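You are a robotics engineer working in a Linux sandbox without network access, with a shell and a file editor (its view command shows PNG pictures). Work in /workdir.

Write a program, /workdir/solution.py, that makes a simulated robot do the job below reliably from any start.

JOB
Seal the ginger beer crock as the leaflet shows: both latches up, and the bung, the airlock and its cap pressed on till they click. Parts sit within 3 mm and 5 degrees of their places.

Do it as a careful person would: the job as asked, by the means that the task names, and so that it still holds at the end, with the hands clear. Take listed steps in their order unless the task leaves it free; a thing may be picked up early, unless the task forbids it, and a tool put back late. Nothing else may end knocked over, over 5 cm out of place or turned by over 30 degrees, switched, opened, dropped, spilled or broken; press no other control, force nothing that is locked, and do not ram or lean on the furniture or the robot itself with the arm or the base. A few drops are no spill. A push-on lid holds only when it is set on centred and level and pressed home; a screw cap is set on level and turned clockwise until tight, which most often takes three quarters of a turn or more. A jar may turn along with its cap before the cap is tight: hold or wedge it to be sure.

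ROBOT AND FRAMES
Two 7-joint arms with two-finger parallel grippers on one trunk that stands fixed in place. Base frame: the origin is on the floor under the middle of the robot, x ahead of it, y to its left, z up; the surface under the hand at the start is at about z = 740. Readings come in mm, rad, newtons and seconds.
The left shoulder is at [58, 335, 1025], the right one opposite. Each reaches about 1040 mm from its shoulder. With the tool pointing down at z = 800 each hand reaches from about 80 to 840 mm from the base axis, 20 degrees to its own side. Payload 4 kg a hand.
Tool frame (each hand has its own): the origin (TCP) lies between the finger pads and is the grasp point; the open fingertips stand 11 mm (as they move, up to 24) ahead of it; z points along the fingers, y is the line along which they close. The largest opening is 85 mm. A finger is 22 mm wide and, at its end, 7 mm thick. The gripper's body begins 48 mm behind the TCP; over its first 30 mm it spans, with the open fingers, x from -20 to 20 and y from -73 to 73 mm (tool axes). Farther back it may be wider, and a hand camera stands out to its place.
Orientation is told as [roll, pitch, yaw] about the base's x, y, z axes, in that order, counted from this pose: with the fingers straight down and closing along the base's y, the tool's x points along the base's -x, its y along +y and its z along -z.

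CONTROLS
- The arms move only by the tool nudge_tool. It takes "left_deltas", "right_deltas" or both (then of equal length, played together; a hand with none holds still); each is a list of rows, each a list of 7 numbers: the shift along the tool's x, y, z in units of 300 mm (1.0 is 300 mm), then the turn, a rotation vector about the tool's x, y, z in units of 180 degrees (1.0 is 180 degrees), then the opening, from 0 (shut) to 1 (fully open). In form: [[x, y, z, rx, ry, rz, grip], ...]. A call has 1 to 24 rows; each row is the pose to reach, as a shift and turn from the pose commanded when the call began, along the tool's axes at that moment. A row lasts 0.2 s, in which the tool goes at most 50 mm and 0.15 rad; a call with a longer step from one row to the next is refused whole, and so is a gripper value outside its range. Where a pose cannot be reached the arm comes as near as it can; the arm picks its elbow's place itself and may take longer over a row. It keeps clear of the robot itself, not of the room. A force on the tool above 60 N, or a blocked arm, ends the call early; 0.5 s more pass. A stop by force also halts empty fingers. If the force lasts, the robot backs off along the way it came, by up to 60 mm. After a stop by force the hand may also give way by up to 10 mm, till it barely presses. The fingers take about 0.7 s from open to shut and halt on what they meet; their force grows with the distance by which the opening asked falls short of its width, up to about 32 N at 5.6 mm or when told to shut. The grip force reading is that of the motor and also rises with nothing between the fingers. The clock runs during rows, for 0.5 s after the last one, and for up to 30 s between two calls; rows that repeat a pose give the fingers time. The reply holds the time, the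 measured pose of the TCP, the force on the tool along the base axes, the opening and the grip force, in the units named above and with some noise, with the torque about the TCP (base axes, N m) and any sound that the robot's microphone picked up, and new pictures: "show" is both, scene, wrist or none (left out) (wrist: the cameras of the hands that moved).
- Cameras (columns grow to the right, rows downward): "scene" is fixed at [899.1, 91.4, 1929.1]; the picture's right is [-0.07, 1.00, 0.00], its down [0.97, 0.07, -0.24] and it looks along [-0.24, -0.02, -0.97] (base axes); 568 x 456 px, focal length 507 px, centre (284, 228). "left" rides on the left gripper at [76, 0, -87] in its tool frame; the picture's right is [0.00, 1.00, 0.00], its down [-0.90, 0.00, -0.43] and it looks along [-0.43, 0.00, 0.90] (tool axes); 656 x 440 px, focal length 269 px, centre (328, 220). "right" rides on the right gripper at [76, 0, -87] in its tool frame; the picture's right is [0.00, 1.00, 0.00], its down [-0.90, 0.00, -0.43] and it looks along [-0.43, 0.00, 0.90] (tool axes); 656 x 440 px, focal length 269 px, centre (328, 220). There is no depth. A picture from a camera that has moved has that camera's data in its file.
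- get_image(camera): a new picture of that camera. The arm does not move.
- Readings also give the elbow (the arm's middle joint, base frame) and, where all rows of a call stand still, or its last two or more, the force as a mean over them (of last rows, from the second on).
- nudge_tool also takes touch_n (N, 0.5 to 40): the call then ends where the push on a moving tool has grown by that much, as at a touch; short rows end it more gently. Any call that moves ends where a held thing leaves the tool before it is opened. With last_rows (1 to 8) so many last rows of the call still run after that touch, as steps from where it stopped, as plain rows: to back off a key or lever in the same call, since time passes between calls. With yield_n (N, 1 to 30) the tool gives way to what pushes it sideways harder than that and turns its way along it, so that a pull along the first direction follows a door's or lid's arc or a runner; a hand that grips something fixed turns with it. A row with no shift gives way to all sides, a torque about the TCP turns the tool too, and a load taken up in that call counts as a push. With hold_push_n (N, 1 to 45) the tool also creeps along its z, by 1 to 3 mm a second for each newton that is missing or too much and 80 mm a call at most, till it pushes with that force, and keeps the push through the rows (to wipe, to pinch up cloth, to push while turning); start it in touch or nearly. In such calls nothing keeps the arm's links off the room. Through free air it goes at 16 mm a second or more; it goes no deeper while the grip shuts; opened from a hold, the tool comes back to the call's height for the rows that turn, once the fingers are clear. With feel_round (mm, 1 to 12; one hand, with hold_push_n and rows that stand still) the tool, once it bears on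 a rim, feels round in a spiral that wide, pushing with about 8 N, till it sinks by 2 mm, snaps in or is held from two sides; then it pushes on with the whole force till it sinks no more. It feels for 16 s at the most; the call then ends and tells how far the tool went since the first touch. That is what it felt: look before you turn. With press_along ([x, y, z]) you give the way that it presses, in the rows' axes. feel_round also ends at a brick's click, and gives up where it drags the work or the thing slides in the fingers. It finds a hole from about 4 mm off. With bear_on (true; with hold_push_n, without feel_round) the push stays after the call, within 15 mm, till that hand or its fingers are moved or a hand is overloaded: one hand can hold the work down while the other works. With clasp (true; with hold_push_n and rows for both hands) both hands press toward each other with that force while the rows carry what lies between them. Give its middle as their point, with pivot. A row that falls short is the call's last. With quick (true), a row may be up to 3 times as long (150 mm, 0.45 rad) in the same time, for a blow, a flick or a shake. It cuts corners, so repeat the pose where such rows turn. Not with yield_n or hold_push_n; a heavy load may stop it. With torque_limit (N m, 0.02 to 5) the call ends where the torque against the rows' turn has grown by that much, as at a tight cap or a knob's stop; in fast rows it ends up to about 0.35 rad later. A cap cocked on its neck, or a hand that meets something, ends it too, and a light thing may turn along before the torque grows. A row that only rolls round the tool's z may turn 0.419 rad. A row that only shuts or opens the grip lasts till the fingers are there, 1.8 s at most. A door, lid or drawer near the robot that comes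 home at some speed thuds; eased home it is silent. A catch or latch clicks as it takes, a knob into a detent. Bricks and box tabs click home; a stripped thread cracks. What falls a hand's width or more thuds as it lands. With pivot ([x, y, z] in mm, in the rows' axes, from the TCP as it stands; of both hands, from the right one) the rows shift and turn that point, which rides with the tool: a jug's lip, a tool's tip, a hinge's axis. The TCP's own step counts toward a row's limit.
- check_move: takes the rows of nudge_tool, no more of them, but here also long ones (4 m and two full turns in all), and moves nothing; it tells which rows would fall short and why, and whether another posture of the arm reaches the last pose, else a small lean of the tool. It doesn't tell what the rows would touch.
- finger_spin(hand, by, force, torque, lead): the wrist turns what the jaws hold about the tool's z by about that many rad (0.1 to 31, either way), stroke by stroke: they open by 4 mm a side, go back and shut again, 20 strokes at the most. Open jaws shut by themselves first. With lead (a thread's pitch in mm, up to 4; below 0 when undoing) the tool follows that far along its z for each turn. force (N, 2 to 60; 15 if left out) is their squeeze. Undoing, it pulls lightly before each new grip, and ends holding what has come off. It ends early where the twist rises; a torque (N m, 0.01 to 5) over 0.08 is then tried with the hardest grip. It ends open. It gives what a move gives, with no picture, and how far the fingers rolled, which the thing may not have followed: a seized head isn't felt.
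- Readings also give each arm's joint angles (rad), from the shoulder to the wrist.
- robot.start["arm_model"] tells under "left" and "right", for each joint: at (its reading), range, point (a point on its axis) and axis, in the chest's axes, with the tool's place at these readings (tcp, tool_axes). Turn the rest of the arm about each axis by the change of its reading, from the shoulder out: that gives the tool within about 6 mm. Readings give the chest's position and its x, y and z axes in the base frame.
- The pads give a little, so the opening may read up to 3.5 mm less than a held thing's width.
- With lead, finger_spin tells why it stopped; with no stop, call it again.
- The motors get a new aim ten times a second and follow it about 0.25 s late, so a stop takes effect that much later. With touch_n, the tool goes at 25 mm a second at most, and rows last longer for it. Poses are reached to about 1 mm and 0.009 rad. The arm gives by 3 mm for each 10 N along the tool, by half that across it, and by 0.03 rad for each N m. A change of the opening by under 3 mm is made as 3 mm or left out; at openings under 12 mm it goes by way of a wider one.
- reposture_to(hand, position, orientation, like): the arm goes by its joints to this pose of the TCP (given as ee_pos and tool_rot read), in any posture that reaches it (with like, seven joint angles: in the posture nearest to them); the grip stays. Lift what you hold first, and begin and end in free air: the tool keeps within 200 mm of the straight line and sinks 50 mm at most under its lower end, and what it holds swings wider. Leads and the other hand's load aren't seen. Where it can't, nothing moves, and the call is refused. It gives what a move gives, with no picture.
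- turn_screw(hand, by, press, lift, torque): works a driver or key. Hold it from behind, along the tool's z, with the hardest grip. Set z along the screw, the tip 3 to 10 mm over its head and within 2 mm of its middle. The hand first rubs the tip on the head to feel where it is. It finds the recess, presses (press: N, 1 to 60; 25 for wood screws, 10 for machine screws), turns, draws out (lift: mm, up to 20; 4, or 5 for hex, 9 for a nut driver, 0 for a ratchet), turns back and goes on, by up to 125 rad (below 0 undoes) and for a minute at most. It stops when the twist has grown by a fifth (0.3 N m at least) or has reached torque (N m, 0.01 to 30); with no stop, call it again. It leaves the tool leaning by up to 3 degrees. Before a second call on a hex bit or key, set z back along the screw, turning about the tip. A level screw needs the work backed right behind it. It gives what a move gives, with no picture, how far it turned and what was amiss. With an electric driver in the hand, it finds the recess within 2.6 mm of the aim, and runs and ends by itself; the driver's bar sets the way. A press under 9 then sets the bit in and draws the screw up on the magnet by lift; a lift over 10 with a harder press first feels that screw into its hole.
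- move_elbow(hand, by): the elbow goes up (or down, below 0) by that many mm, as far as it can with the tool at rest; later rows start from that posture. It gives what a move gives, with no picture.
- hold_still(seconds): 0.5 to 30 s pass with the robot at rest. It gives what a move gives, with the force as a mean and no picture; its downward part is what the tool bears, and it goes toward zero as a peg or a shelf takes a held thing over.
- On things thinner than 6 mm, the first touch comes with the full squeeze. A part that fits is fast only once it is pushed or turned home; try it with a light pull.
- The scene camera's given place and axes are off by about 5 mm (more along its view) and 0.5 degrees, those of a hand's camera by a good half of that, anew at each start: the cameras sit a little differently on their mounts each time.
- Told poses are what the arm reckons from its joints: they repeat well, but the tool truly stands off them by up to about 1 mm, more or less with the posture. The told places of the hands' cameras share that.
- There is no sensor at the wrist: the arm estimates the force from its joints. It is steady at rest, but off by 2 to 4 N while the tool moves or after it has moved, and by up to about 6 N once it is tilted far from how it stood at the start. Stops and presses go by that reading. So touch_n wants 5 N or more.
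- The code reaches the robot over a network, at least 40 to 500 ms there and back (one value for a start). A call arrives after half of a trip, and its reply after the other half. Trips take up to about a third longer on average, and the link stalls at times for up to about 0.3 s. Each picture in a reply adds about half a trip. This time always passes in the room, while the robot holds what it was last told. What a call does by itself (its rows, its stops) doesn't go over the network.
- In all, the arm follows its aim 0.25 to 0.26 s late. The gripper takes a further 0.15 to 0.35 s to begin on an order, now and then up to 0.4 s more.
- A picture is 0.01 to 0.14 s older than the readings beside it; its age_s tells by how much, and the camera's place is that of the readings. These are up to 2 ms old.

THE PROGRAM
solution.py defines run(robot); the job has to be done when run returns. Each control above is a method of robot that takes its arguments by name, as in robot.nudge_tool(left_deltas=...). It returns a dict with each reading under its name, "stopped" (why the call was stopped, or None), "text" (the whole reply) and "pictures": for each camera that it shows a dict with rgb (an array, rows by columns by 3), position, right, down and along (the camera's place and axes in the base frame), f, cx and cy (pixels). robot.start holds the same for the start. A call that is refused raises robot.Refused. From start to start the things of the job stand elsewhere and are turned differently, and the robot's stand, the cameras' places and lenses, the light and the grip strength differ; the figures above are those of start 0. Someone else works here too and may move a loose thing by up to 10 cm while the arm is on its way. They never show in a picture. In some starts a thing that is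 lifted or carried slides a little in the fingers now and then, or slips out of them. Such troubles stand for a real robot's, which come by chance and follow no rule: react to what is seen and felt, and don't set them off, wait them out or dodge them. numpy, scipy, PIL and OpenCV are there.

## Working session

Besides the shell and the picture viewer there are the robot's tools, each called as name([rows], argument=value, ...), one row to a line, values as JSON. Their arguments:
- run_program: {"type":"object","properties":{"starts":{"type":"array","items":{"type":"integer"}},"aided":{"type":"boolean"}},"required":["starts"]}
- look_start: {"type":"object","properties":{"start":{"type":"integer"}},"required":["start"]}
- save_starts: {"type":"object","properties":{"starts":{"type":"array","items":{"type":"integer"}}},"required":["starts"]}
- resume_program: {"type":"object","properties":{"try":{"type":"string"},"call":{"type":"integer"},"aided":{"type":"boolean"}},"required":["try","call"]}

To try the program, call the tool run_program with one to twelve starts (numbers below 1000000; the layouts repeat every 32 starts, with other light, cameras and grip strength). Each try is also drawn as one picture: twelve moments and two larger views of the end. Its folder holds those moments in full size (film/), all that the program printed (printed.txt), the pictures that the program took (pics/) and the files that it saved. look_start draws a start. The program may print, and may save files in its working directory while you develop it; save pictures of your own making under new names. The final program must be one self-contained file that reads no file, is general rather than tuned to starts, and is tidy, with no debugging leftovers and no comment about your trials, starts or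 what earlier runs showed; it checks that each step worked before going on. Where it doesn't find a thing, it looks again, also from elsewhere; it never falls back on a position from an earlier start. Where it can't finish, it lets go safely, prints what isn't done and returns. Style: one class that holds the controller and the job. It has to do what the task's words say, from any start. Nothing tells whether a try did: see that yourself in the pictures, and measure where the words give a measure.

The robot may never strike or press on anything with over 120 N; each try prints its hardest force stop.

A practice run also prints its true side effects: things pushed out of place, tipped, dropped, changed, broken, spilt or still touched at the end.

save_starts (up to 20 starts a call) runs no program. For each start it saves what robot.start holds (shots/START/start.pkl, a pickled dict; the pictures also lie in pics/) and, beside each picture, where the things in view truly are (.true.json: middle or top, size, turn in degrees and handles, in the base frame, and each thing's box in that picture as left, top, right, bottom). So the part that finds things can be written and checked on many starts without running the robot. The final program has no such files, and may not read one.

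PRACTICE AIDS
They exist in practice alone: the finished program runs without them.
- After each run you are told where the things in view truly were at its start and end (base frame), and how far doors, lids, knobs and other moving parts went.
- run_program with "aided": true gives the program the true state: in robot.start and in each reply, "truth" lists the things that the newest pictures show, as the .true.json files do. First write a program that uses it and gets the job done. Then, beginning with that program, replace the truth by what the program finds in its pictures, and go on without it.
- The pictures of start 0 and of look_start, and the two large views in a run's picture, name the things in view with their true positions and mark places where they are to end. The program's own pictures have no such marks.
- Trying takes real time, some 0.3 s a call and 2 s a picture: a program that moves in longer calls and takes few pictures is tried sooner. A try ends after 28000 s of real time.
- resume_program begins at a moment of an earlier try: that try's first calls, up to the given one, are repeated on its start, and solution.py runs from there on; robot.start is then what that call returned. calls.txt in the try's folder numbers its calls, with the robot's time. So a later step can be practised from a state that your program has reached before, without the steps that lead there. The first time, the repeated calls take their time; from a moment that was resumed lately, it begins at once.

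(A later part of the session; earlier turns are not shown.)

```bash
cd /workdir && cat src/a_head* src/b_kin* src/c_ctl*
```

```text
"""Seal the ginger beer crock: ring, lid, both latches, bung, airlock, float, cap.

Lengths are in mm and angles in rad. A pose is a 4x4 matrix in the base frame. The pose of a
round part has its origin in the middle of the part's foot and its z along the part's axis.
"""
import itertools
import warnings
from types import SimpleNamespace as Record

import cv2
import numpy as np
from numpy.linalg import inv, norm
from scipy.optimize import least_squares
from scipy.sparse.csgraph import dijkstra
from scipy.spatial.transform import Rotation

HANDS = ("left", "right")
TABLE = 740.0
UP = np.array([0.0, 0.0, 1.0])
DOWN = np.diag([-1.0, 1.0, -1.0, 1.0])
CAMERA = np.array([76.0, 0.0, -87.0])
FULL_OPEN = 85.0

# The straight edges of a fully open finger that its hand's camera sees, in the tool frame.
FINGER_EDGES = np.array([[(11, 48.95, -24), (11, 48.95, 4)], [(11, 43.8, -24), (11, 43.8, 4)],
                         [(11, 45, -26.6), (11, 48, -26.6)], [(7, 42.5, 10.8), (-6, 42.5, 10.8)],
                         [(-11, 42.5, 1), (-11, 42.5, -21)]])

# Each round thing is a stack of tubes: (radius, bore, from height, to height).
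STACKS = {
    "crock": [(86.0, 71.2, 0.0, 104.0), (86.0, 81.0, 104.0, 117.7)],
    "ring": [(79.0, 71.5, 0.0, 8.0)],
    "lid": [(79.5, 0.0, 0.0, 10.0), (21.0, 0.0, 10.0, 34.0)],
    "bung": [(11.5, 0.0, 0.0, 14.0), (16.0, 0.0, 14.0, 28.0)],
    "airlock": [(5.0, 0.0, 0.0, 22.0), (17.5, 0.0, 22.0, 72.0)],
    "float": [(11.5, 0.0, 0.0, 37.0)],
    "cap": [(21.0, 0.0, 0.0, 15.0)],
}

# The circles that show on each: (radius, height, facing). One that faces up (1) or down (-1)
# shows only against what lies behind it; one with 0 is a change of colour.
CIRCLES = {
    "crock": [(86.0, 117.4, 1), (71.2, 74.0, 0)],
    "ring": [(78.9, 8.0, 1), (78.9, 0.0, -1), (71.55, 8.0, 0), (71.55, 0.0, 1)],
    "lid": [(79.5, 9.3, 0), (21.0, 33.3, 1), (20.8, 33.7, -1), (21.0, 10.0, 0)],
    "bung": [(15.8, 27.6, 1), (5.8, 28.0, 0), (16.0, 13.0, -1), (9.6, 0.0, -1), (5.2, 0.0, 0)],
    "airlock": [(17.5, 71.7, 1), (17.5, 22.2, -1), (4.0, 0.0, -1), (17.6, 47.0, 0)],
    "float": [(11.1, 36.9, 1), (11.4, 0.0, -1)],
    "cap": [(21.0, 14.5, 1), (21.0, 0.0, -1)],
}
# Fainter ones, which show from close by.
FINE_CIRCLES = {
    "bung": [(15.6, 28.2, -1), (9.6, -0.2, 1)],
    "airlock": [(17.4, 72.2, -1), (15.05, 72.0, 0)],
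    "float": [(11.0, 36.9, -1)],
    "cap": [(21.0, 14.5, -1)],
}

# Colours against the table's, as (log red/green, log blue/green, log brightness): mean and spread.
COLOURS = {
    "crock": ((0.26, -0.21, -0.6), (0.11, 0.11, 0.4)),
    "ring": ((0.73, -0.41, -0.42), (0.17, 0.15, 0.35)),
    "lid": ((0.01, -0.09, 0.48), (0.07, 0.07, 0.22)),
    "block": ((0.2, -0.33, -0.15), (0.08, 0.09, 0.3)),
    "bung": ((-0.03, 0.04, -0.68), (0.08, 0.08, 0.3)),
    "airlock": ((-0.07, 0.05, 0.27), (0.06, 0.05, 0.16)),
    "float": ((0.0, -0.02, 0.45), (0.07, 0.06, 0.25)),
    "cap": ((1.08, -0.1, -0.62), (0.22, 0.12, 0.4)),
    "table": ((0.0, 0.0, 0.0), (0.04, 0.04, 0.4)),
    "leaflet": ((0.0, -0.02, 0.5), (0.08, 0.08, 0.27)),
}
# A circle on a part's upper face that has its colour: (radius, height).
FACES = {"ring": (75.25, 8.0), "lid": (55.0, 10.0), "bung": (11.0, 28.0), "float": (5.0, 37.0), "cap": (12.0, 15.0)}

# How each part is fitted. seat: the height of its foot over the crock's when it is in place; depth:
# how far it is lowered after it first meets what takes it; width, middle: the width and height at
# which it is held; floor: the height on it that the fingertips stay above; squeeze: the opening
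# asked; least: the least opening at which it is still held; rim: for a part that is dropped in, the
# height that the fingertips can't pass.
PARTS = {
    "ring": Record(seat=104, depth=12, width=8, middle=4, floor=1, squeeze=0, least=4.5, rim=118),
    "lid": Record(seat=112, depth=6, width=42, middle=26, floor=14, squeeze=0, least=26, rim=None),
    "bung": Record(seat=132, depth=14, width=32, middle=23, floor=16, squeeze=0, least=19, rim=None),
    "airlock": Record(seat=138, depth=22, width=35, middle=47, floor=25, squeeze=0, least=27, rim=None),
    "float": Record(seat=166, depth=22, width=23, middle=33, floor=24, squeeze=20, least=21.2, rim=210),
    "cap": Record(seat=198, depth=12, width=42, middle=9, floor=3, squeeze=0, least=26, rim=None),
}
# The small parts, each with the height of the middle of its bulk.
SMALL = {"bung": 16.0, "airlock": 47.0, "float": 18.5, "cap": 7.5}
SNAPPING = ("bung", "airlock", "cap")
RING_WALL = 75.25

# The wooden block that bears small parts, the cross that bears the ring, and the leaflet's board.
BLOCK = np.array([200.0, 60.0, 29.0])
REST = np.array([170.0, 18.0, 12.0])
BOXES = {"block": [BLOCK], "rest": [REST, REST[[1, 0, 2]]]}
BOARD = Record(width=422.0, length=303.0, lean=0.52)

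# Where a latch's pivot is on the crock, how far from that it is held, and how far it opens.
LATCHES = ("first latch", "second latch")
LATCH = Record(radius=90.5, height=85.0, tab=48.0, open=np.radians(100))

STEPS = ("ring", "lid", *LATCHES, "bung", "airlock", "float", "cap")  # in the leaflet's order
ATTEMPTS = 9  # for each step
HOVER = 60.0  # how far behind a grasp the hand stops to look
SURE = 0.42  # the score from which a thing counts as seen


def turn(axis, angle):
    """Poses turned about x, y or z (axis 0, 1 or 2)."""
    angle = np.asarray(angle, float)
    pose = np.zeros(angle.shape + (4, 4)) + np.eye(4)
    i, j = (axis + 1) % 3, (axis + 2) % 3
    pose[..., i, i] = pose[..., j, j] = np.cos(angle)
    pose[..., j, i] = np.sin(angle)
    pose[..., i, j] = -np.sin(angle)
    return pose


def shift(x=0.0, y=0.0, z=0.0):
    """Poses shifted along x, y and z."""
    step = np.stack(np.broadcast_arrays(x, y, z), -1)
    pose = np.zeros(step.shape[:-1] + (4, 4)) + np.eye(4)
    pose[..., :3, 3] = step
    return pose


def pose_of(position, rotation_vector=(0.0, 0.0, 0.0)):
    pose = shift(*position)
    pose[:3, :3] = Rotation.from_rotvec(rotation_vector).as_matrix()
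    return pose


def step_of(pose):
    """The shift and the rotation vector of a pose."""
    return pose[:3, 3], Rotation.from_matrix(pose[:3, :3]).as_rotvec()


def apply(pose, points):
    return points @ pose[..., :3, :3].swapaxes(-1, -2) + pose[..., None, :3, 3]


def unit(vectors):
    return vectors / np.maximum(norm(vectors, axis=-1, keepdims=True), 1e-9)


def round_angles(count):
    return np.arange(count) * 2 * np.pi / count


def circle(radius, height, count):
    angles = round_angles(count)
    return np.stack([radius * np.cos(angles), radius * np.sin(angles), np.full(count, height)], 1)


def hinge(values):
    return np.maximum(values, 0.0)


def fingertip(opening):
    """How far the fingertips stand ahead of the TCP."""
    return np.sqrt(57.15 ** 2 - (opening / 2 - 6) ** 2) - 33.15


class CrockSealer:
    """Plans and runs the arms, finds the things in the pictures and does the job."""

    def __init__(self, robot):
        self.robot = robot
        self.troubles = (InterruptedError, robot.Refused, LookupError, ValueError)
        self.state = robot.start
        self.rides = {}  # each hand camera's told pose in its tool frame
        self.mount = {}  # how a calibrated camera really sits, from its told pose
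        self.raised = {hand: np.zeros(3) for hand in HANDS}  # each arm's error in height
        self.arms = {hand: self.read_arm(hand) for hand in HANDS}
        self.opening = {hand: min(self.width(hand), FULL_OPEN) for hand in HANDS}
        self.aim = {hand: self.tool(hand) for hand in HANDS}  # the tool poses last commanded
        self.held = dict.fromkeys(HANDS)
        self.things = {}  # the poses of all that has been seen and isn't held
        self.latches = {}  # how far each stands open
        self.seated = []
        self.let_go_at = {}  # where parts that aren't seated last left the fingers
        self.surveyed = False
        self.upset = False  # something has fallen, so parts may lie any way up
        self.jammed = None  # a part that has to be taken out and put in anew
        self.heard = ""
        self.parked = {}
        self.random = np.random.default_rng(0)
        balls = np.vstack([self.body(hand, self.joints(hand)) for hand in HANDS])
        self.free_y = [min((balls[:, 1] - balls[:, 3]).min(), -425.0),
                       max((balls[:, 1] + balls[:, 3]).max(), 425.0)]

    # ------------------------------------------------------------------ kinematics

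    def read_arm(self, hand):
        model = self.robot.start["arm_model"][hand]
        chest = shift(*self.robot.start["chest position"])
        chest[:3, :3] = np.transpose(self.robot.start["chest axes"])
        links, last = [], np.eye(4)
        for point, axis, angle in zip(model["point"], model["axis"], model["at"]):
            upright = Rotation.align_vectors([axis], [UP])[0].as_rotvec()
            frame = chest @ pose_of(point, upright)
            links.append(inv(last) @ frame @ turn(2, -angle))
            last = frame
        tool = pose_of(model["tcp"], Rotation.from_matrix(np.transpose(model["tool_axes"])).as_rotvec())
        arm = Record(links=links, flange=inv(last) @ chest @ tool, range=np.array(model["range"]))
        frames = self.frames(arm, np.zeros(7))
        heights = frames[[1, 3, 5, 7], 2, 3]
        arm.shoulder = np.append(frames[0, :2, 3], heights[0])
        arm.lengths = np.diff(heights)
        arm.signs = np.sign(frames[:7, 1, 2] + frames[:7, 2, 2])
        arm.stretched = frames[7, :3, :3]
        arm.side = np.sign(arm.shoulder[1])
        return arm

    @staticmethod
    def frames(arm, angles):
        """The poses of the seven joints and of the tool."""
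        poses = [np.eye(4)]
        for i, link in enumerate(arm.links):
            poses.append(poses[-1] @ link @ turn(2, angles[..., i]))
        return np.stack(poses[1:] + [poses[-1] @ arm.flange], -3)

    def postures(self, hand, tools):
        """Rough joint angles for tool poses, for a fan of elbow places and both wrist flips."""
        arm = self.arms[hand]
        upper, lower, tail = arm.lengths
        tools = tools[..., None, :, :]
        reach = tools[..., :3, 3] - tail * tools[..., :3, 2] - arm.shoulder
        span = norm(reach, axis=-1, keepdims=True)
        ahead = reach / span
        above = unit(UP - ahead * ahead[..., 2:])
        swivel = np.radians(np.arange(-60, 61, 12.0))[:, None]
        along = np.clip((upper ** 2 - lower ** 2 + span ** 2) / (2 * span), -upper, upper)
        elbow = along * ahead + np.sqrt(upper ** 2 - along ** 2) * (
            np.cos(swivel) * above + np.sin(swivel) * np.cross(ahead, above))
        angles, basis = [], np.eye(3)
        for link, way in ((elbow, np.where(elbow[..., 0] < 0, -1, 1)), (reach - elbow, 1)):
            x, y, z = np.einsum("...ji,...j->i...", basis, unit(link))
            angles += [np.arctan2(way * y, way * x), way * np.arccos(z.clip(-1, 1))]
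            basis = basis @ (turn(2, angles[-2]) @ turn(1, angles[-1]))[..., :3, :3]
        wrist = basis.swapaxes(-1, -2) @ tools[..., :3, :3] @ arm.stretched.T
        flips = [np.stack(angles + [np.arctan2(flip * wrist[..., 1, 2], flip * wrist[..., 0, 2]),
                                    flip * np.arccos(wrist[..., 2, 2].clip(-1, 1)),
                                    np.arctan2(flip * wrist[..., 2, 1], -flip * wrist[..., 2, 0])], -1)
                 for flip in (1, -1)]
        return np.concatenate(flips, -2) * arm.signs

    def polish(self, hand, angles, tool):
        """The exact joint angles for a tool pose that lie nearest to the given ones."""
        for _ in range(15):
            frames = self.frames(self.arms[hand], angles)
            axes, points = frames[:7, :3, 2], frames[:7, :3, 3]
            jacobian = np.vstack([np.cross(axes, frames[7, :3, 3] - points).T / 1000, axes.T])
            error = np.append((tool - frames[7])[:3, 3] / 1000, step_of(tool @ inv(frames[7]))[1])
            angles = angles + jacobian.T @ np.linalg.solve(jacobian @ jacobian.T + 1e-4 * np.eye(6), error)
        return angles

    # ------------------------------------------------------------------ the room

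    @staticmethod
    def hand_balls(opening):
        """Balls (x, y, z, radius) that cover the gripper and its cameras, in the tool frame."""
        half, tip = opening / 2, fingertip(opening)
        side = [(5.5, half + 3, tip - 5.5, 5.5), (-5.5, half + 3, tip - 5.5, 5.5),
                (0, half + 3, tip - 19, 11), (0, half + 9, tip - 42, 16),
                (0, half / 2 + 31, tip - 66, 21), (0, 36, -78, 26), (60, 25, -165, 28)]
        middle = [(0, 0, -76, 27), (0, 0, -105, 42), (0, 0, -145, 45), (0, 0, -195, 47),
                  (0, 0, -250, 47), (82, 0, -97, 26), (52, 0, -108, 13), (-42, 0, -110, 20)]
        return np.vstack([side, np.multiply(side, [1, -1, 1, 1]), middle])

    @staticmethod
    def part_balls(name):
        """Balls that roughly cover a part, in its own frame."""
        if name in ("ring", "lid"):
            return np.array([(70 * np.cos(a), 70 * np.sin(a), 5, 10) for a in round_angles(12)])
        return np.array([(0, 0, height, radius) for radius, _, low, high in STACKS[name]
                         for height in (low + 4, high - 4)])

    @staticmethod
    def carry(pose, balls):
        centres = apply(pose, balls[:, :3])
        return np.concatenate([centres, np.broadcast_to(balls[:, 3:], centres.shape[:-1] + (1,))], -1)

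    @staticmethod
    def link_balls(frames):
        """Balls that cover an arm from the shoulder to the wrist."""
        blend = np.array([[.5, .5, 0], [.25, .75, 0], [0, 1, 0], [0, .7, .3], [0, .35, .65], [0, 0, 1]])
        centres = blend @ frames[..., 1:6:2, :3, 3]
        radii = np.broadcast_to([54.0, 54, 68, 52, 50, 58], centres.shape[:-1])
        return np.concatenate([centres, radii[..., None]], -1)

    def body(self, hand, angles):
        """Balls that cover an arm, its hand and what that holds."""
        frames = self.frames(self.arms[hand], angles)
        balls, held = self.hand_balls(max(self.opening[hand], self.width(hand))), self.held[hand]
        if held:
            balls = np.vstack([balls, self.carry(held.pose, self.part_balls(held.name))])
        return np.concatenate([self.link_balls(frames), self.carry(frames[..., 7, :, :], balls)], -2)

    def latch_pose(self, name, angle):
        """The pose of a latch's pivot: y along the hinge and z along the lever."""
        pivot = turn(2, np.pi * LATCHES.index(name)) @ shift(LATCH.radius, 0, LATCH.height)
        return self.things["crock"] @ pivot @ turn(1, angle)

    @staticmethod
    def shape(name, pose):
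        """A thing's solids: (pose of the middle, half sizes, bore). A box has no bore."""
        if name in BOXES:
            return [(pose @ shift(z=size[2] / 2), size / 2, None) for size in BOXES[name]]
        if name == "leaflet":
            board = pose @ turn(0, -BOARD.lean) @ shift(0, 40, BOARD.length / 2)
            return [(board, np.array([BOARD.width / 2 + 8, 46, BOARD.length / 2 + 8]), None)]
        if name in LATCHES:
            return [(pose @ shift(-6, 0, 29), np.array([14.0, 14, 33]), None)]
        return [(pose @ shift(z=(low + high) / 2), np.array([radius, (high - low) / 2]), bore)
                for radius, bore, low, high in STACKS[name]]

    def solids(self, skip=()):
        poses = dict(self.things, **{name: self.latch_pose(name, angle) for name, angle in self.latches.items()})
        return [solid for name, pose in poses.items() if name not in skip for solid in self.shape(name, pose)]

    @staticmethod
    def distances(points, solids):
        """The distances of points from each solid."""
        distances = []
        for pose, half, bore in solids:
            local = np.abs(apply(inv(pose), points))
            if bore is not None:
                local = np.stack([np.hypot(local[..., 0], local[..., 1]), local[..., 2]], -1)
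            distances.append(norm(hinge(local - half), axis=-1))
        return distances

    def gaps(self, hand, balls, skip=(), other=None):
        """The least distance from a set of balls to each obstacle.

        The walls aren't seen, so the arms keep to the width that the robot and the things take up.
        """
        centres, radii = balls[..., :3], balls[..., 3]
        spans = [(pose[1, 3], 113 if name in ("rest", "lid") else 60)
                 for name, pose in self.things.items()]
        low = min([self.free_y[0]] + [y - size for y, size in spans])
        high = max([self.free_y[1]] + [y + size for y, size in spans])
        floor = TABLE if self.surveyed else TABLE + BOARD.length * np.cos(BOARD.lean)
        gaps = [centres[..., 2] - floor, centres[..., 1] - low + 20, high + 20 - centres[..., 1],
                centres[..., 0] + 90] + self.distances(centres, self.solids(skip))
        for arm in self.arms.values():
            gaps.append(norm((centres - arm.shoulder)[..., :2], axis=-1) - 65
                        + hinge(centres[..., 2] - arm.shoulder[2]))
        if other is None:
            other = self.joints(self.other(hand))
        large = self.body(self.other(hand), other)
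        large = large[large[:, 3] > 15]
        squared = (centres ** 2).sum(-1)[..., None] - 2 * centres @ large[:, :3].T + (large[:, :3] ** 2).sum(-1)
        gaps.append((np.sqrt(hinge(squared)) - large[:, 3]).min(-1) - 15)
        return np.stack([(gap - radii).min(-1) for gap in gaps], -1)

    # ------------------------------------------------------------------ planning

    def rate(self, hand, tools, opening, skip=()):
        """Rate sequences of tool poses (..., step, 4, 4) that are to be run without a change of posture.

        Gives each one's cost (infinite where it can't be done) and its joint angles at the first step.
        """
        arm, shape = self.arms[hand], tools.shape[:-3]
        tools = tools.reshape((-1,) + tools.shape[-3:])
        other = self.parked.get(self.other(hand))
        costs, starts = np.full(len(tools), np.inf), np.zeros((len(tools), 7))
        span = norm(tools[..., :3, 3] - arm.lengths[2] * tools[..., :3, 2] - arm.shoulder, axis=-1).max(1)
        spare = arm.lengths[:2].sum() - span
        live = np.flatnonzero(spare > 10)
        gaps = self.gaps(hand, self.carry(tools[live], self.hand_balls(opening)), skip, other).min(1)
        live, gaps = live[gaps.min(1) > 1], gaps[gaps.min(1) > 1]
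        crowding = ((hinge(1 - gaps / 22) ** 2).sum(1) * 6 + hinge(1 - spare[live] / 45) ** 2 * 4
                    + hinge(-arm.side * tools[live, 0, 1, 3] - 150) / 30)

        angles = self.postures(hand, tools[live]).swapaxes(1, 2)
        margin = np.minimum(angles - arm.range[:, 0], arm.range[:, 1] - angles).min(2)
        bend = np.abs(angles[..., 5]).min(2)
        smooth = np.abs(np.diff(angles, axis=2, prepend=angles[:, :, :1])).max((2, 3)) < 1.2
        usable = smooth & (margin[..., ::2].min(-1) > 0.4) & (margin.min(-1) > 0.12) & (bend > 0.25)
        frames = self.frames(arm, angles[usable])
        gaps = self.gaps(hand, self.link_balls(frames), skip, other).min(1)
        strain = np.full(usable.shape, np.inf)
        strain[usable] = (np.where(gaps.min(1) > 15, 0, np.inf) + (hinge(1 - gaps / 50) ** 2).sum(1) * 3
                          + (hinge(0.7 - margin[usable][:, [0, 2, 4, 6]]) ** 2).sum(1) * 6
                          + hinge(0.3 - margin[usable][:, 5]) * 8 + hinge(0.6 - bend[usable]) * 3
                          + np.abs(angles[usable][:, 0, [0, 2]]).sum(1) * 0.3)
        costs[live] = crowding + strain.min(1)
        starts[live] = angles[np.arange(len(live)), strain.argmin(1), 0]
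        return costs.reshape(shape), starts.reshape(shape + (7,))

    @staticmethod
    def effort(start, goal):
        change = np.abs(goal - start)
        return 0.5 * change.max(-1) + 0.15 * change.sum(-1)

    def choose(self, hand, tools, extra=0.0, opening=None, skip=()):
        """The best of several sequences of tool poses, or None if none can be done."""
        costs, starts = self.rate(hand, tools, self.opening[hand] if opening is None else opening, skip)
        costs = costs + extra + self.effort(self.joints(hand), starts)
        best = np.unravel_index(costs.argmin(), costs.shape)
        if np.isfinite(costs[best]):
            return Record(hand=hand, cost=costs[best], index=best, tools=tools[best], angles=starts[best])
        return None

    def route(self, hand, goal):
        """Postures that lead to the goal by straight joint moves, clear of everything."""
        arm, start = self.arms[hand], self.joints(hand)
        ends = self.gaps(hand, self.body(hand, np.array([start, goal])))

        def clear(angles):
            distances = [np.abs(angles - end).max(-1)[:, None] for end in (start, goal)]
            need = np.minimum(np.minimum(*(gap - 3 + 40 * hinge(far - 0.1)
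                                           for gap, far in zip(ends, distances))), 25)
            return (self.gaps(hand, self.body(hand, angles)) > need).all(-1)

        def passable(a, b):
            return clear(np.linspace(a, b, int(np.abs(b - a).max() / 0.03) + 2)).all()

        if passable(start, goal):
            return [goal]
        for spread in (0.15, 0.3, 0.5, 0.8):
            nodes = start + self.random.uniform(-0.1, 1.1, (500, 1)) * (goal - start)
            nodes = nodes + self.random.normal(0, spread, nodes.shape)
            nodes = nodes.clip(arm.range[:, 0] + 0.3, arm.range[:, 1] - 0.3)
            nodes = np.vstack([start, goal, nodes[clear(nodes)][:70]])
            lengths = self.effort(nodes[:, None], nodes[None]) + 0.25
            checked = set()
            for _ in range(250):
                total, before = dijkstra(lengths, indices=1, return_predecessors=True)
                if not np.isfinite(total[0]):
                    break
                path = [0]
                while path[-1] != 1:
                    path.append(before[path[-1]])
                for a, b in set(zip(path, path[1:])) - checked:
                    if not passable(nodes[a], nodes[b]):
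                        lengths[a, b] = lengths[b, a] = 0
                        break
                    checked.add((a, b))
                else:
                    return list(nodes[path[1:]])
        raise InterruptedError(f"no clear way for the {hand} arm")

    # ------------------------------------------------------------------ moving

    @staticmethod
    def other(hand):
        return HANDS[hand == "left"]

    def joints(self, hand):
        return np.array(self.state[hand + "_joint angles"], float)

    def width(self, hand):
        return self.state[hand + "_gripper_width"]

    def tool(self, hand):
        rotation = Rotation.from_euler("xyz", self.state[hand + "_tool_rot"])
        return pose_of(self.state[hand + "_ee_pos"] + self.raised[hand], rotation.as_rotvec()) @ DOWN

    def note(self, reply):
        """Take in a reply; gives why the call was stopped, if it was."""
        self.state = reply
        self.heard += " ".join(line for line in reply["text"].splitlines() if "heard" in line)
        return reply["stopped"]

    def glide(self, hand, *tools, pace=40.0, **options):
        """Move the tool along straight lines, by at most pace mm a row."""
        path = [self.aim[hand]]
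        for tool in tools:
            origin = path[-1]
            offset, rotation = step_of(inv(origin) @ tool)
            rows = int(max(norm(offset) / pace, norm(rotation) / 0.14)) + 1
            path += [origin @ pose_of(offset * i / rows, rotation * i / rows) for i in range(1, rows + 1)]
        for first in range(1, len(path), 24):
            stopped = self.play(hand, path[first:first + 24], **options)
            if stopped:
                return stopped
        return None

    def play(self, hand, tools, **options):
        """One call of the arm, with a row for each tool pose; gives why it was stopped, if it was."""
        steps = [step_of(inv(self.aim[hand]) @ tool) for tool in tools]
        rows = [[*(offset / 300).tolist(), *(rotation / np.pi).tolist(), self.opening[hand] / FULL_OPEN]
                for offset, rotation in steps]
        stopped = self.note(self.robot.nudge_tool(**{hand + "_deltas": rows}, **options))
        self.aim[hand] = self.tool(hand) if stopped or "hold_push_n" in options else tools[-1]
        return stopped

    def stay(self, hand, rows, **options):
        return self.play(hand, [self.aim[hand]] * rows, **options)

    def set_opening(self, hand, opening):
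        self.opening[hand] = float(min(opening, FULL_OPEN))
        self.stay(hand, 2)

    def swing(self, hand, goal, tool=None):
        """One straight move of the joints, in halves where it is long or the tool's way is curved."""
        start = self.joints(hand)
        tools = self.frames(self.arms[hand], np.linspace(start, goal, 9))[:, 7]
        way, change = tools[:, :3, 3], np.abs(goal - start).max()
        direct = (norm(way - np.linspace(way[0], way[-1], 9), axis=1).max() < 110
                  and way[:, 2].min() > way[[0, -1], 2].min() - 25 and change < 1.6)
        if direct:
            tool = tools[-1] if tool is None else tool
            with warnings.catch_warnings():
                warnings.simplefilter("ignore")
                angles = Rotation.from_matrix((tool @ DOWN)[:3, :3]).as_euler("xyz")
            try:
                stopped = self.note(self.robot.reposture_to(
                    hand=hand, position=(tool[:3, 3] - self.raised[hand]).tolist(), orientation=angles.tolist(),
                    like=goal.tolist()))
                self.aim[hand] = self.tool(hand) if stopped else tool
            except self.robot.Refused as refusal:
                stopped = str(refusal) if change < 0.25 else None
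                direct = False
            if stopped:
                raise InterruptedError(stopped)
        if not direct:
            self.swing(hand, (start + goal) / 2)
            self.swing(hand, goal, tool)

    def travel(self, plan):
        """Bring a hand to the first pose of a plan."""
        if not plan:
            raise InterruptedError("the arms have no room to move")
        hand = plan.hand
        self.park(self.other(hand))
        *corners, goal = self.route(hand, self.polish(hand, plan.angles, plan.tools[0]))
        for corner in corners:
            self.swing(hand, corner)
        self.swing(hand, goal, plan.tools[0])

    def park(self, hand):
        if hand in self.parked and np.abs(self.joints(hand) - self.parked[hand]).max() > 0.1:
            for corner in self.route(hand, self.parked[hand]):
                self.swing(hand, corner)

    def lookout(self, hand, heading, lean):
        """A plan that holds the hand high up in front of its shoulder, leaning toward a heading."""
        arm = self.arms[hand]
        wrists = shift(np.array([340, 370, 400]), arm.side * 280, 1420)
        tools = wrists @ turn(2, heading) @ turn(1, -lean) @ shift(z=-arm.lengths[2]) @ turn(2, np.pi) @ DOWN
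        return self.choose(hand, tools[:, None], np.array([0, 2, 4]))
```

```bash
cd /workdir && cat src/f_job*
```

```text
    # ------------------------------------------------------------------ handling parts

    @staticmethod
    def expect(stopped):
        if stopped:
            raise InterruptedError(stopped)

    def gripping(self, hand, name):
        return self.width(hand) > PARTS[name].least

    def feel_hold(self, hand):
        name = self.held[hand].name
        if not self.gripping(hand, name):
            raise InterruptedError(f"the {name} has slipped out")

    @staticmethod
    def grips(name, leans, lying, middle=None, floor=None):
        """Tool poses in a part's frame that hold it across its axis and lean from it by these angles.

        They aim at the height middle, but keep the fingertips above floor, and off what the part rests on.
        """
        part, sine, cosine = PARTS[name], np.abs(np.sin(leans)), np.abs(np.cos(leans))
        middle, floor = middle or part.middle, floor or part.floor
        if name == "ring":
            walls = shift(0, np.array([1, -1, 1, -1]) * RING_WALL, floor + np.array([0, 0, 2, 2]))
            return (walls[:, None] @ turn(1, leans) @ DOWN @ shift(z=-fingertip(part.width))).reshape(-1, 4, 4)
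        from_top = np.abs(leans) <= np.pi / 2
        end, sign = np.where(from_top, floor, STACKS[name][-1][3] - 2.5), np.where(from_top, 1, -1)
        room = np.maximum(sign * (middle - end), 11 * sine + 7 * cosine)
        depth = np.minimum(12, (room - 11 * sine + 0.12) / np.maximum(cosine, 0.01))
        if lying:
            depth = np.minimum(depth, (part.width / 2 - 3.5 - 11 * cosine) / np.maximum(sine, 0.01))
        return shift(z=end + sign * room) @ turn(1, leans) @ DOWN @ shift(z=depth - fingertip(part.width))

    @staticmethod
    def approaches(grasps):
        """For tool poses at a grasp: the poses high above it, just behind it, at it and lifted."""
        hover = grasps @ shift(z=-HOVER)
        return np.stack([shift(z=80) @ hover, hover, grasps, shift(z=110) @ grasps], -3)

    def releases(self, name, grips):
        """For grips on an upright part: the tool poses at which it is let go in its place."""
        part, crock = PARTS[name], shift(*self.things["crock"][:3, 3])
        if not part.rim:
            return crock @ shift(z=part.seat) @ grips
        tips = (grips @ shift(z=fingertip(part.width)))[..., :3, 3]
        lowest = tips[..., 2] - 11 * np.abs(grips[..., 2, 0])
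        if name == "ring":
            # Its far side is dipped into the mouth first, with room to spare.
            wall = turn(2, np.arctan2(tips[..., 1], tips[..., 0])) @ shift(RING_WALL)
            grips = wall @ shift(0.8) @ turn(1, -0.06) @ inv(wall) @ grips
        return crock @ shift(z=np.maximum(part.rim + 2 - lowest, part.seat)) @ grips

    def placings(self, name, grips):
        """For each grip and way round: the poses to look at a part's place, over it, in it and drawn back."""
        last, depth = self.releases(name, turn(2, round_angles(24)) @ grips[..., None, :, :]), PARTS[name].depth
        peek = shift(z=depth + 45) @ last @ shift(y=110 * (name == "lid"))
        return np.stack([peek, shift(z=depth + 6) @ last, last, last @ shift(z=-HOVER)], -3)

    def plan_pick(self, hand, name):
        """The best way for a hand to take a part so that it can then put it in its place."""
        pose, opening = self.things[name], PARTS[name].width + 22
        lying = self.lying(name)
        if lying and name != "airlock":
            return None
        leans = np.radians([0, 10, 20, 32] if not lying else [32, 45, 58, 72, 82, 90])
        leans = np.union1d(leans, -leans)
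        grips = self.grips(name, leans, lying)
        spun = turn(2, round_angles(2 if lying else 24)) @ grips[:, None]
        tools = self.approaches(pose @ spun)
        taking, first = self.rate(hand, tools, opening, skip=(name,))
        placing, second = self.rate(hand, self.placings(name, grips), opening, skip=(name,))
        awkward = 4 * (np.abs(leans) - 0.9) ** 2 if lying else 8 * np.abs(leans)
        awkward = awkward + 3 * (lying & (leans < 0))
        awkward = np.resize(awkward, len(grips)) + 0.5 * (name == "ring") * (grips[:, 2, 3] - grips[:, 2, 3].min())
        costs = (taking + awkward[:, None] + self.effort(self.joints(hand), first)
                 + (placing[:, None] + self.effort(first[:, :, None], second[:, None])).min(-1))
        best = np.unravel_index(costs.argmin(), costs.shape)
        if np.isfinite(costs[best]):
            return Record(hand=hand, cost=costs[best], tools=tools[best], angles=first[best],
                          grip=spun[best], opening=opening, skew=0)
        return None

    def plan_fetch(self, hand, name):
        """The best way for a hand to take a part by any grip, only to lay it down anew or to right it.

        The jaws may close on a lying part askew, and so turn it square.
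        """
        pose, (_, _, low, high) = self.things[name], STACKS[name][-1]
        lying, upright = self.lying(name), pose[2, 2] > 0.7 or name not in SMALL
        leans = np.radians(np.arange(0, 61, 15) if upright else np.arange(45, 136, 15) if lying else [120, 135])
        heights = ((low + high) / 2, low + 2.5) if name in SMALL else ()
        spins = np.radians([0, 10, -10, 180, 190, 170]) if lying else round_angles(24)
        across = turn(2, spins)[:, None] @ self.grips(name, np.append(leans, -leans), not upright, *heights)
        options = [(across, PARTS[name].width + 22, skew) for skew in ([0, 12, -12, 24, -24] if lying else [0])]
        if lying and name == "airlock":
            ends = turn(2, round_angles(36))[:, None] @ turn(0, np.array([1, -1]) * np.pi / 2) @ DOWN
            options.append((shift(z=high / 2) @ ends @ shift(z=8 - fingertip(high)), FULL_OPEN, 0))
        plans = []
        for grips, opening, skew in options:
            squared = self.swivels(name, pose, skew)
            cannot_stand = lying and name != "airlock" and grips[..., 2, 2] > -0.7
            costs = ((squared @ grips)[..., 2, :3] @ [-1.5, 0, 5] + 25 * cannot_stand + abs(skew) / 4
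                     + 3 * (opening == FULL_OPEN))
            plan = self.choose(hand, self.approaches(squared @ grips), costs, opening, skip=(name,))
            if plan:
                plans.append(Record(**vars(plan), grip=grips[plan.index], opening=opening, skew=skew))
        return self.cheapest(plans)

    def pick(self, name, plan):
        """Take a part and lift it; gives False if it turns out to lie the other way round."""
        hand = plan.hand
        self.set_opening(hand, plan.opening)
        self.travel(plan)
        for step in (1, 2):
            axis, view = self.things[name][:3, 2], self.look(hand)
            self.locate([name], view)
            if step == 1 and self.upset and name in SMALL and name != "airlock" and not self.lying(name):
                self.check_way_up(name, view)
            if axis @ self.things[name][:3, 2] < 0:
                return False
            squared = self.swivels(name, self.things[name], plan.skew)
            tools = self.approaches(squared @ plan.grip)
            if step == 1:
                self.expect(self.glide(hand, tools[1]))
        self.expect(self.glide(hand, tools[2] @ shift(z=-35)) or self.glide(hand, tools[2], pace=5, touch_n=12))
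        self.set_opening(hand, PARTS[name].squeeze)
        if not self.gripping(hand, name):
            self.set_opening(hand, plan.opening)
            raise InterruptedError(f"the fingers missed the {name}")
        del self.things[name]
        pose = inv(self.tool(hand)) @ squared
        self.held[hand] = Record(name=name, pose=shift(y=(inv(plan.grip) - pose)[1, 3]) @ pose,
                                 down=-self.tool(hand)[2, :3])
        self.check_hold(hand, self.look(hand))
        self.expect(self.glide(hand, shift(z=25) @ self.aim[hand], pace=8) or self.glide(hand, tools[3], pace=25))
        self.check_hold(hand, self.look(hand))
        return True

    def shove(self, name):
        """Push a small part that no grip reaches out to where there is more room."""
        pose, (radius, _, _, high) = self.things[name], STACKS[name][-1]
        middle, ways = (pose @ [0, 0, SMALL[name], 1])[:3], circle(1.0, 0.0, 16)
        tip = middle + (9 - (radius if self.lying(name) else high / 2)) * UP
        behind = radius + 18 + np.abs(ways @ pose[:3, 2]) * hinge(high / 2 - radius)
        tools, costs = self.vantages(tip)
        first, midway, last = (shift(*(ways * far).T)[:, None] @ tools @ shift(z=-fingertip(0))
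                               for far in (-behind[:, None], 0, 40))
        room = np.min(self.distances(middle + 70 * ways, self.solids(skip=(name,))), 0).clip(0, 80)
        costs = costs + (norm(middle + 70 * ways - [550, 0, TABLE], axis=1) / 12 - room / 6)[:, None]
        tools = np.stack([shift(z=120) @ first, first, midway, last], -3)
        plan = self.cheapest(self.choose(hand, tools, costs + self.rate(hand, tools[..., 1:2, :, :], 0)[0], 0, (name,))
                             for hand in HANDS if hand in self.mount)
        if plan:
            self.set_opening(plan.hand, 0)
            self.travel(plan)
            self.let_go_at[name], self.upset = self.things.pop(name)[:3, 3], True
            self.glide(plan.hand, plan.tools[1], plan.tools[3], pace=4, touch_n=10)

    def over_crock(self, hand, rise):
        """The tool pose, nearest to the present one, that is so far over where the part is let go."""
        held = self.held[hand]
        part = self.aim[hand] @ held.pose
        righting = Rotation.align_vectors([UP], [part[:3, 2]])[0].as_rotvec()
        grip = pose_of(np.zeros(3), righting) @ shift(*-part[:3, 3]) @ self.aim[hand]
        return shift(z=rise) @ self.releases(held.name, grip)

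    def push(self, hand, force, rows=6, **options):
        """Press straight down with a force."""
        down = (self.tool(hand)[:3, :3].T @ -UP).tolist()
        return self.stay(hand, rows, hold_push_n=force, press_along=down, **options)

    def press(self, hand):
        """Press harder and harder until the part snaps in, then ease off; gives whether it did."""
        for force in (22, 29, 36):
            if "snap" not in self.heard:
                self.expect(self.push(hand, force, rows=8))
        self.push(hand, 2, rows=10)
        return "snap" in self.heard

    def let_go(self, hand):
        """Open the fingers and draw the hand back."""
        held, self.held[hand] = self.held[hand], None
        self.things[held.name] = self.tool(hand) @ held.pose
        self.let_go_at[held.name] = self.things[held.name][:3, 3]
        self.set_opening(hand, self.width(hand) + 12)
        if self.in_mouth(held.name):
            self.tuck_in(hand)
        self.expect(self.glide(hand, self.aim[hand] @ shift(z=-HOVER), pace=15))

    def in_mouth(self, name):
        return name == "ring" and norm((self.things[name] - self.seat(name))[:3, 3]) < 45

    def tuck_in(self, hand):
        """With the open fingers astride the ring's wall, push it off the crock's rim into the mouth."""
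        outward = (self.aim[hand] @ shift(z=fingertip(self.width(hand))) - self.things["crock"])[:3, 3] * [1, 1, 0]
        goal = (RING_WALL + 2 - self.width(hand) / 2) * unit(outward)
        self.glide(hand, shift(*goal - outward) @ self.aim[hand], pace=3, touch_n=10)

    def free_ring(self):
        """Tuck in a ring that is caught on the crock's rim where no grip reaches it."""
        crock, opening = shift(*self.things["crock"][:3, 3]), 30
        wall = apply(inv(crock) @ self.things["ring"], circle(RING_WALL, 4, 36))
        x, y, _ = wall[(norm(wall[:, :2], axis=1) + wall[:, 2]).argmax()]
        tips = crock @ shift(x, y, PARTS["ring"].rim + 2) @ turn(2, np.arctan2(y, x) + np.array([1, -1]) * np.pi / 2)
        tools = self.approaches(tips @ DOWN @ shift(z=-fingertip(opening)))
        plan = self.prepare_hand(lambda hand, name: self.choose(hand, tools, 0, opening, (name, "crock")), "ring")
        if plan:
            self.set_opening(plan.hand, opening)
            self.travel(plan)
            self.expect(self.glide(plan.hand, plan.tools[2] @ shift(z=-25)))
            self.glide(plan.hand, plan.tools[2], pace=3, touch_n=7)
            self.tuck_in(plan.hand)

    def set_down(self, hand):
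        """Lay the held part on a free spot of the table that is easy to reach."""
        held = self.held[hand]
        spots = self.table_grid(60.0, TABLE)[3:-5, 5:-5].reshape(-1, 3)
        room = np.min(self.distances(spots + 20 * UP, self.solids()), 0) - STACKS[held.name][-1][0]
        costs = norm(spots[:, :2] - [500, self.arms[hand].side * 280], axis=1) / 60 + hinge(150 - room) / 10
        best = np.argsort(np.where(room > 50, costs, np.inf))[:6]
        ways = np.vstack(self.ways_to_rest(held.name))
        poses = shift(*spots[best].T)[:, None, None] @ ways[:, None]
        tools = poses @ turn(2, round_angles(24)) @ inv(held.pose)
        costs = costs[best, None, None] + 5 * tools[..., 2, 2] - 30 * poses[..., 2, 2]
        if held.name in SMALL:
            # A lying part is best taken up again by a hand that leans toward its top.
            again = turn(2, np.array([0, np.pi])) @ self.grips(held.name, np.radians([-45, 45]), True)
            costs += 2 * self.rate(hand, self.approaches(poses @ again), 60)[0].min(-1, keepdims=True).clip(0, 12)
        plan = self.choose(hand, np.stack([shift(z=130) @ tools, tools, tools @ shift(z=-HOVER)], -3), costs,
                           min(self.width(hand) + 12, FULL_OPEN))
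        if not plan:
            raise InterruptedError(f"no room to lay the {held.name} down")
        self.travel(plan)
        self.check_hold(hand, self.look(hand))
        self.expect(self.glide(hand, shift(z=25) @ plan.tools[1], pace=25))
        self.glide(hand, shift(z=-5) @ plan.tools[1], pace=3, touch_n=6)
        self.feel_hold(hand)
        self.push(hand, 2)
        self.let_go(hand)
        self.things[held.name] = poses[plan.index[:2]][0]
        self.locate([held.name], self.look(hand))

    def place(self, hand):
        """Put the held part in its place on the crock."""
        name = self.held[hand].name
        part = PARTS[name]
        plan = self.choose(hand, self.placings(name, inv(self.held[hand].pose)), opening=part.width + 12)
        if not plan:
            self.set_down(hand)
            raise InterruptedError(f"the {name} can't be put in as it was held")
        self.travel(plan)
        for _ in range(3):
            for step in range(2):
                view = self.look(hand)
                self.check_hold(hand, view)
                if step == 0 or name != "lid":
                    self.locate_crock(view)
                if step == 0:
                    self.expect(self.glide(hand, self.over_crock(hand, part.depth + 30)))
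                self.expect(self.glide(hand, self.over_crock(hand, part.depth + 6), pace=15))
            if self.insert(hand):
                if "snap" not in self.heard and name != "lid":
                    self.locate_crock(self.look(hand))
                self.let_go(hand)
                return
            self.expect(self.glide(hand, shift(z=25) @ self.aim[hand], pace=10) or self.glide(hand, plan.tools[0]))
        self.set_down(hand)
        raise InterruptedError(f"the {name} doesn't go in")

    def insert(self, hand):
        """Lower the held part into its place and press it if it snaps; gives whether it went in."""
        name = self.held[hand].name
        part, release = PARTS[name], self.over_crock(hand, 0)

        def within(height):
            self.feel_hold(hand)
            return (self.tool(hand) - self.over_crock(hand, 0))[2, 3] < height

        self.heard, entered = "", 0.6 * part.depth
        touched = self.glide(hand, shift(z=0 if part.rim else -16) @ release, pace=3, touch_n=7)
        if part.rim or not touched:
            return bool(part.rim) and within(7)
        if name in SNAPPING:
            self.push(hand, 15, rows=8)
        if not within(entered):
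            self.push(hand, 15 if name in SNAPPING else 8, feel_round=5)
        if name in SNAPPING and within(entered) and not self.press(hand):
            self.check_hold(hand, self.look(hand))
        return "snap" in self.heard or within(3.6)

    def press_home(self, name):
        """Press with the fingertips on a part that stands loose in its place."""
        opening = 2 * STACKS[name][-1][0] - 9 if name == "airlock" else 0
        top = self.things[name] @ [0, 0, STACKS[name][-1][3], 1]
        tools, costs = self.vantages(top[:3])
        tools = tools @ shift(z=-fingertip(opening))
        ways = np.stack([shift(z=90) @ tools, shift(z=10) @ tools, shift(z=-8) @ tools], 1)
        plan = self.prepare_hand(lambda hand, _: self.choose(hand, ways, 10 * costs, opening, skip=SMALL), name)
        if not plan:
            raise InterruptedError(f"the {name} is out of reach")
        hand = plan.hand
        self.set_opening(hand, opening)
        self.travel(plan)
        self.locate_crock(self.look(hand))
        aside = shift(*(self.things["crock"][:2, 3] - top[:2]))
        self.expect(self.glide(hand, aside @ plan.tools[1], pace=20))
        self.heard = ""
        if self.glide(hand, aside @ plan.tools[2], pace=3, touch_n=7):
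            self.press(hand)
        sunk = (self.tool(hand) @ [0, 0, fingertip(opening), 1])[2] - STACKS[name][-1][3] - self.seat(name)[2, 3]
        self.expect(self.glide(hand, plan.tools[0], pace=20))
        if "snap" not in self.heard and abs(sunk) > 2.5:
            self.jammed = name
            raise InterruptedError(f"the {name} doesn't snap in")
        return hand

    def lies_level(self, name, view):
        """Whether the ring or the lid lies level in the crock's mouth; one that is propped up is seen to."""
        tilts, ways = np.radians([0, 2, 4, 6, 9, 12, 16])[:, None], turn(2, round_angles(12))
        propped = shift(z=RING_WALL * np.sin(tilts)) @ ways @ turn(1, tilts) @ inv(ways)
        found = self.agree(name, self.seat(name) @ propped.reshape(-1, 4, 4), [view], 4)
        pose = self.things[name] = self.fit({name: found.pose}, view, found.pose, (2, 2, 1, 0.02, 0.02, 0)) @ found.pose
        if found.score * self.tint(name, pose, [view]) < SURE:
            return False
        if norm(pose[:2, 2]) < 0.035 and abs((pose - self.seat(name))[2, 3]) < 3.5:
            return True
        if name == "ring":
            self.free_ring()
        else:
            self.jammed = name
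        return False

    def confirm(self, name, hand):
        """See that a part sits in its place."""
        self.set_opening(hand, FULL_OPEN)
        view = self.look(hand)
        if name in SMALL:
            self.locate_crock(view)
            low, high = (self.agree(name, [shift(z=rise) @ self.seat(name)], [view], 3) for rise in (0, 30))
            right = "snap" in self.heard or low.score * self.tint(name, low.pose, [view]) > max(high.score - 0.03, 0.28)
        else:
            right = self.lies_level(name, view)
        if not right:
            self.things.pop(name, None)
            self.upset = True
            raise InterruptedError(f"the {name} doesn't sit right")
        self.things[name] = self.seat(name)
        self.seated.append(name)
        self.let_go_at.pop(name, None)

    def prepare_hand(self, planner, name):
        """The better hand's plan, made anew if that hand's camera has first to be calibrated."""
        plan = self.cheapest(planner(hand, name) for hand in HANDS)
        if plan and plan.hand not in self.mount:
            self.calibrate(plan.hand)
            return planner(plan.hand, name)
        return plan

    def fetch(self, name):
        """Take a part so that it can be put in its place, laying it down anew if need be; gives the hand."""
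        for _ in range(7):
            direct = self.prepare_hand(self.plan_pick, name)
            plan = direct or self.prepare_hand(self.plan_fetch, name)
            if not plan:
                break
            if self.pick(name, plan):
                if direct:
                    return plan.hand
                self.set_down(plan.hand)
        if name in SMALL:
            self.shove(name)
        elif self.in_mouth(name):
            self.free_ring()
        raise InterruptedError(f"the {name} is out of reach")

    def in_place(self, name):
        """Whether a part that isn't held seems to have dropped into its place."""
        offset = inv(self.seat(name)) @ self.things[name]
        return norm(offset[:2, 3]) < 5 and offset[2, 3] < 9 and offset[2, 2] > np.cos(0.05)

    def fit_part(self, name):
        hand = next((hand for hand, held in self.held.items() if held), None)
        self.heard = ""
        if not hand and name not in self.things:
            raise InterruptedError(f"the {name} hasn't been seen yet")
        if hand or name == self.jammed or not self.in_place(name):
            self.jammed = None
            hand = hand or self.fetch(name)
            self.place(hand)
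        if name in SNAPPING and "snap" not in self.heard:
            hand = self.press_home(name)
        for view in [] if hand else self.look_at(self.seat(name)[:3, 3]):
            hand = view.camera
        if not hand:
            raise InterruptedError(f"the {name} can't be looked at")
        self.confirm(name, hand)

    # ------------------------------------------------------------------ latches

    def latch_path(self, name, first, last, side, roll):
        """Tool poses that carry a latch's tab up till it is shut.

        The tool leans outward by the first angle, in the end by the last, and along the hinge by side.
        """
        angles = np.linspace(self.latches[name], np.radians(3), 17)
        leans = np.linspace(first, last, 17, axis=-1)
        tabs = self.latch_pose(name, angles) @ shift(z=LATCH.tab) @ turn(1, leans - angles)
        return tabs @ (turn(0, side) @ turn(2, roll))[..., None, :, :] @ DOWN @ shift(z=8 - fingertip(26))

    def plan_latch(self, hand, name):
        ways = np.radians([(first, first + change, side, roll) for first in range(-36, 37, 12)
                           for change in (-12, 0, 12) for side in (-16, -8, 0, 8, 16) for roll in (0, 180)])
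        path = self.latch_path(name, *ways.T)
        tools = np.concatenate([self.approaches(path[:, 0])[:, :3], path[:, 4::4], path[:, -1:] @ shift(z=-HOVER)], 1)
        costs = ways ** 2 @ [4, 4, 100, 0] + 2 * (hand not in self.mount)
        plan = self.choose(hand, tools, costs, 48, skip=(name,))
        if plan:
            plan.way = ways[plan.index]
        return plan

    def latch_angle(self, name, view):
        """How far a latch stands open, by one view and a second from elsewhere."""
        angles = np.radians(np.arange(0, 106, 5))
        views = [view] + self.look_at(self.latch_pose(name, 0.0)[:3, 3])
        return angles[self.agree(name, self.latch_pose(name, angles), views, 2).index]

    def close_latch(self, name):
        plan = self.prepare_hand(self.plan_latch, name)
        if not plan:
            raise InterruptedError(f"the {name} is out of reach")
        hand = plan.hand
        self.set_opening(hand, 48)
        self.travel(plan)
        for step in (1, 2):
            view = self.look(hand)
            self.locate(["lid", "crock", name], view)
            path = self.latch_path(name, *plan.way)
            self.expect(self.glide(hand, path[0] @ shift(z=-HOVER if step == 1 else -25)))
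        self.expect(self.glide(hand, path[0], pace=5, touch_n=12))
        self.set_opening(hand, 23.5)
        self.heard = ""
        if not self.glide(hand, *path[1:]) and "click" not in self.heard:
            inward = unit((self.things["crock"] - path[-1])[:3, 3] * [1, 1, 0])
            self.set_opening(hand, 20)
            self.glide(hand, shift(*(7 * inward + 1.5 * UP)) @ self.aim[hand], pace=2, touch_n=25)
        before, self.latches[name] = self.latches[name], 0.0
        self.set_opening(hand, 44)
        self.expect(self.glide(hand, self.aim[hand] @ shift(z=-HOVER), pace=15))
        if "click" not in self.heard:
            self.latches[name] = self.latch_angle(name, self.look(hand))
            if max(before, self.latches[name]) > 0.1:
                raise InterruptedError(f"the {name} hasn't clicked")
            self.latches[name] = 0.0

    # ------------------------------------------------------------------ the job

    def recover(self, step, thorough):
        """Get clear of the work, see what is still in the hands and look at everything again.

        With a part in the hand, a look at the crock from where it is may be enough.
        """
        for hand, held in self.held.items():
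            if held and not self.gripping(hand, held.name):
                self.let_go_at[held.name] = (self.tool(hand) @ held.pose)[:3, 3]
                self.held[hand], self.upset = None, True
            if self.tool(hand)[2, 3] < TABLE + 270:
                self.glide(hand, shift(z=60) @ self.aim[hand], pace=20)
        for hand, held in self.held.items():
            if held and not thorough and self.take_in(self.anchor(), [self.look(hand), self.look("scene")]) > SURE:
                return
        self.survey(step)

    def do(self, step):
        """Do a step, and after any trouble look again and retry it; gives whether it was done."""
        for attempt in range(ATTEMPTS):
            try:
                if attempt or not self.things:
                    self.recover(step, thorough=attempt % 2 == 0)
                if step in LATCHES:
                    self.close_latch(step)
                else:
                    self.fit_part(step)
                return True
            except self.troubles as trouble:
                print(f"{step}: {trouble}")
        return False

    def stand_clear(self):
        """Lay down whatever is held and take both hands away."""
        for hand in sorted(HANDS, key=lambda hand: not self.held[hand]):
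            for _ in range(3):
                try:
                    if self.held[hand] and self.gripping(hand, self.held[hand].name):
                        self.set_down(hand)
                    self.held[hand] = None
                    self.park(hand)
                    break
                except self.troubles:
                    self.glide(hand, shift(z=40) @ self.aim[hand], pace=20)

    def run(self):
        left = list(STEPS)
        while left and self.do(left[0]):
            left.pop(0)
        self.stand_clear()
        print("Not done: " + ", ".join(left) + "." if left else "The crock is sealed.")


def run(robot):
    CrockSealer(robot).run()
```

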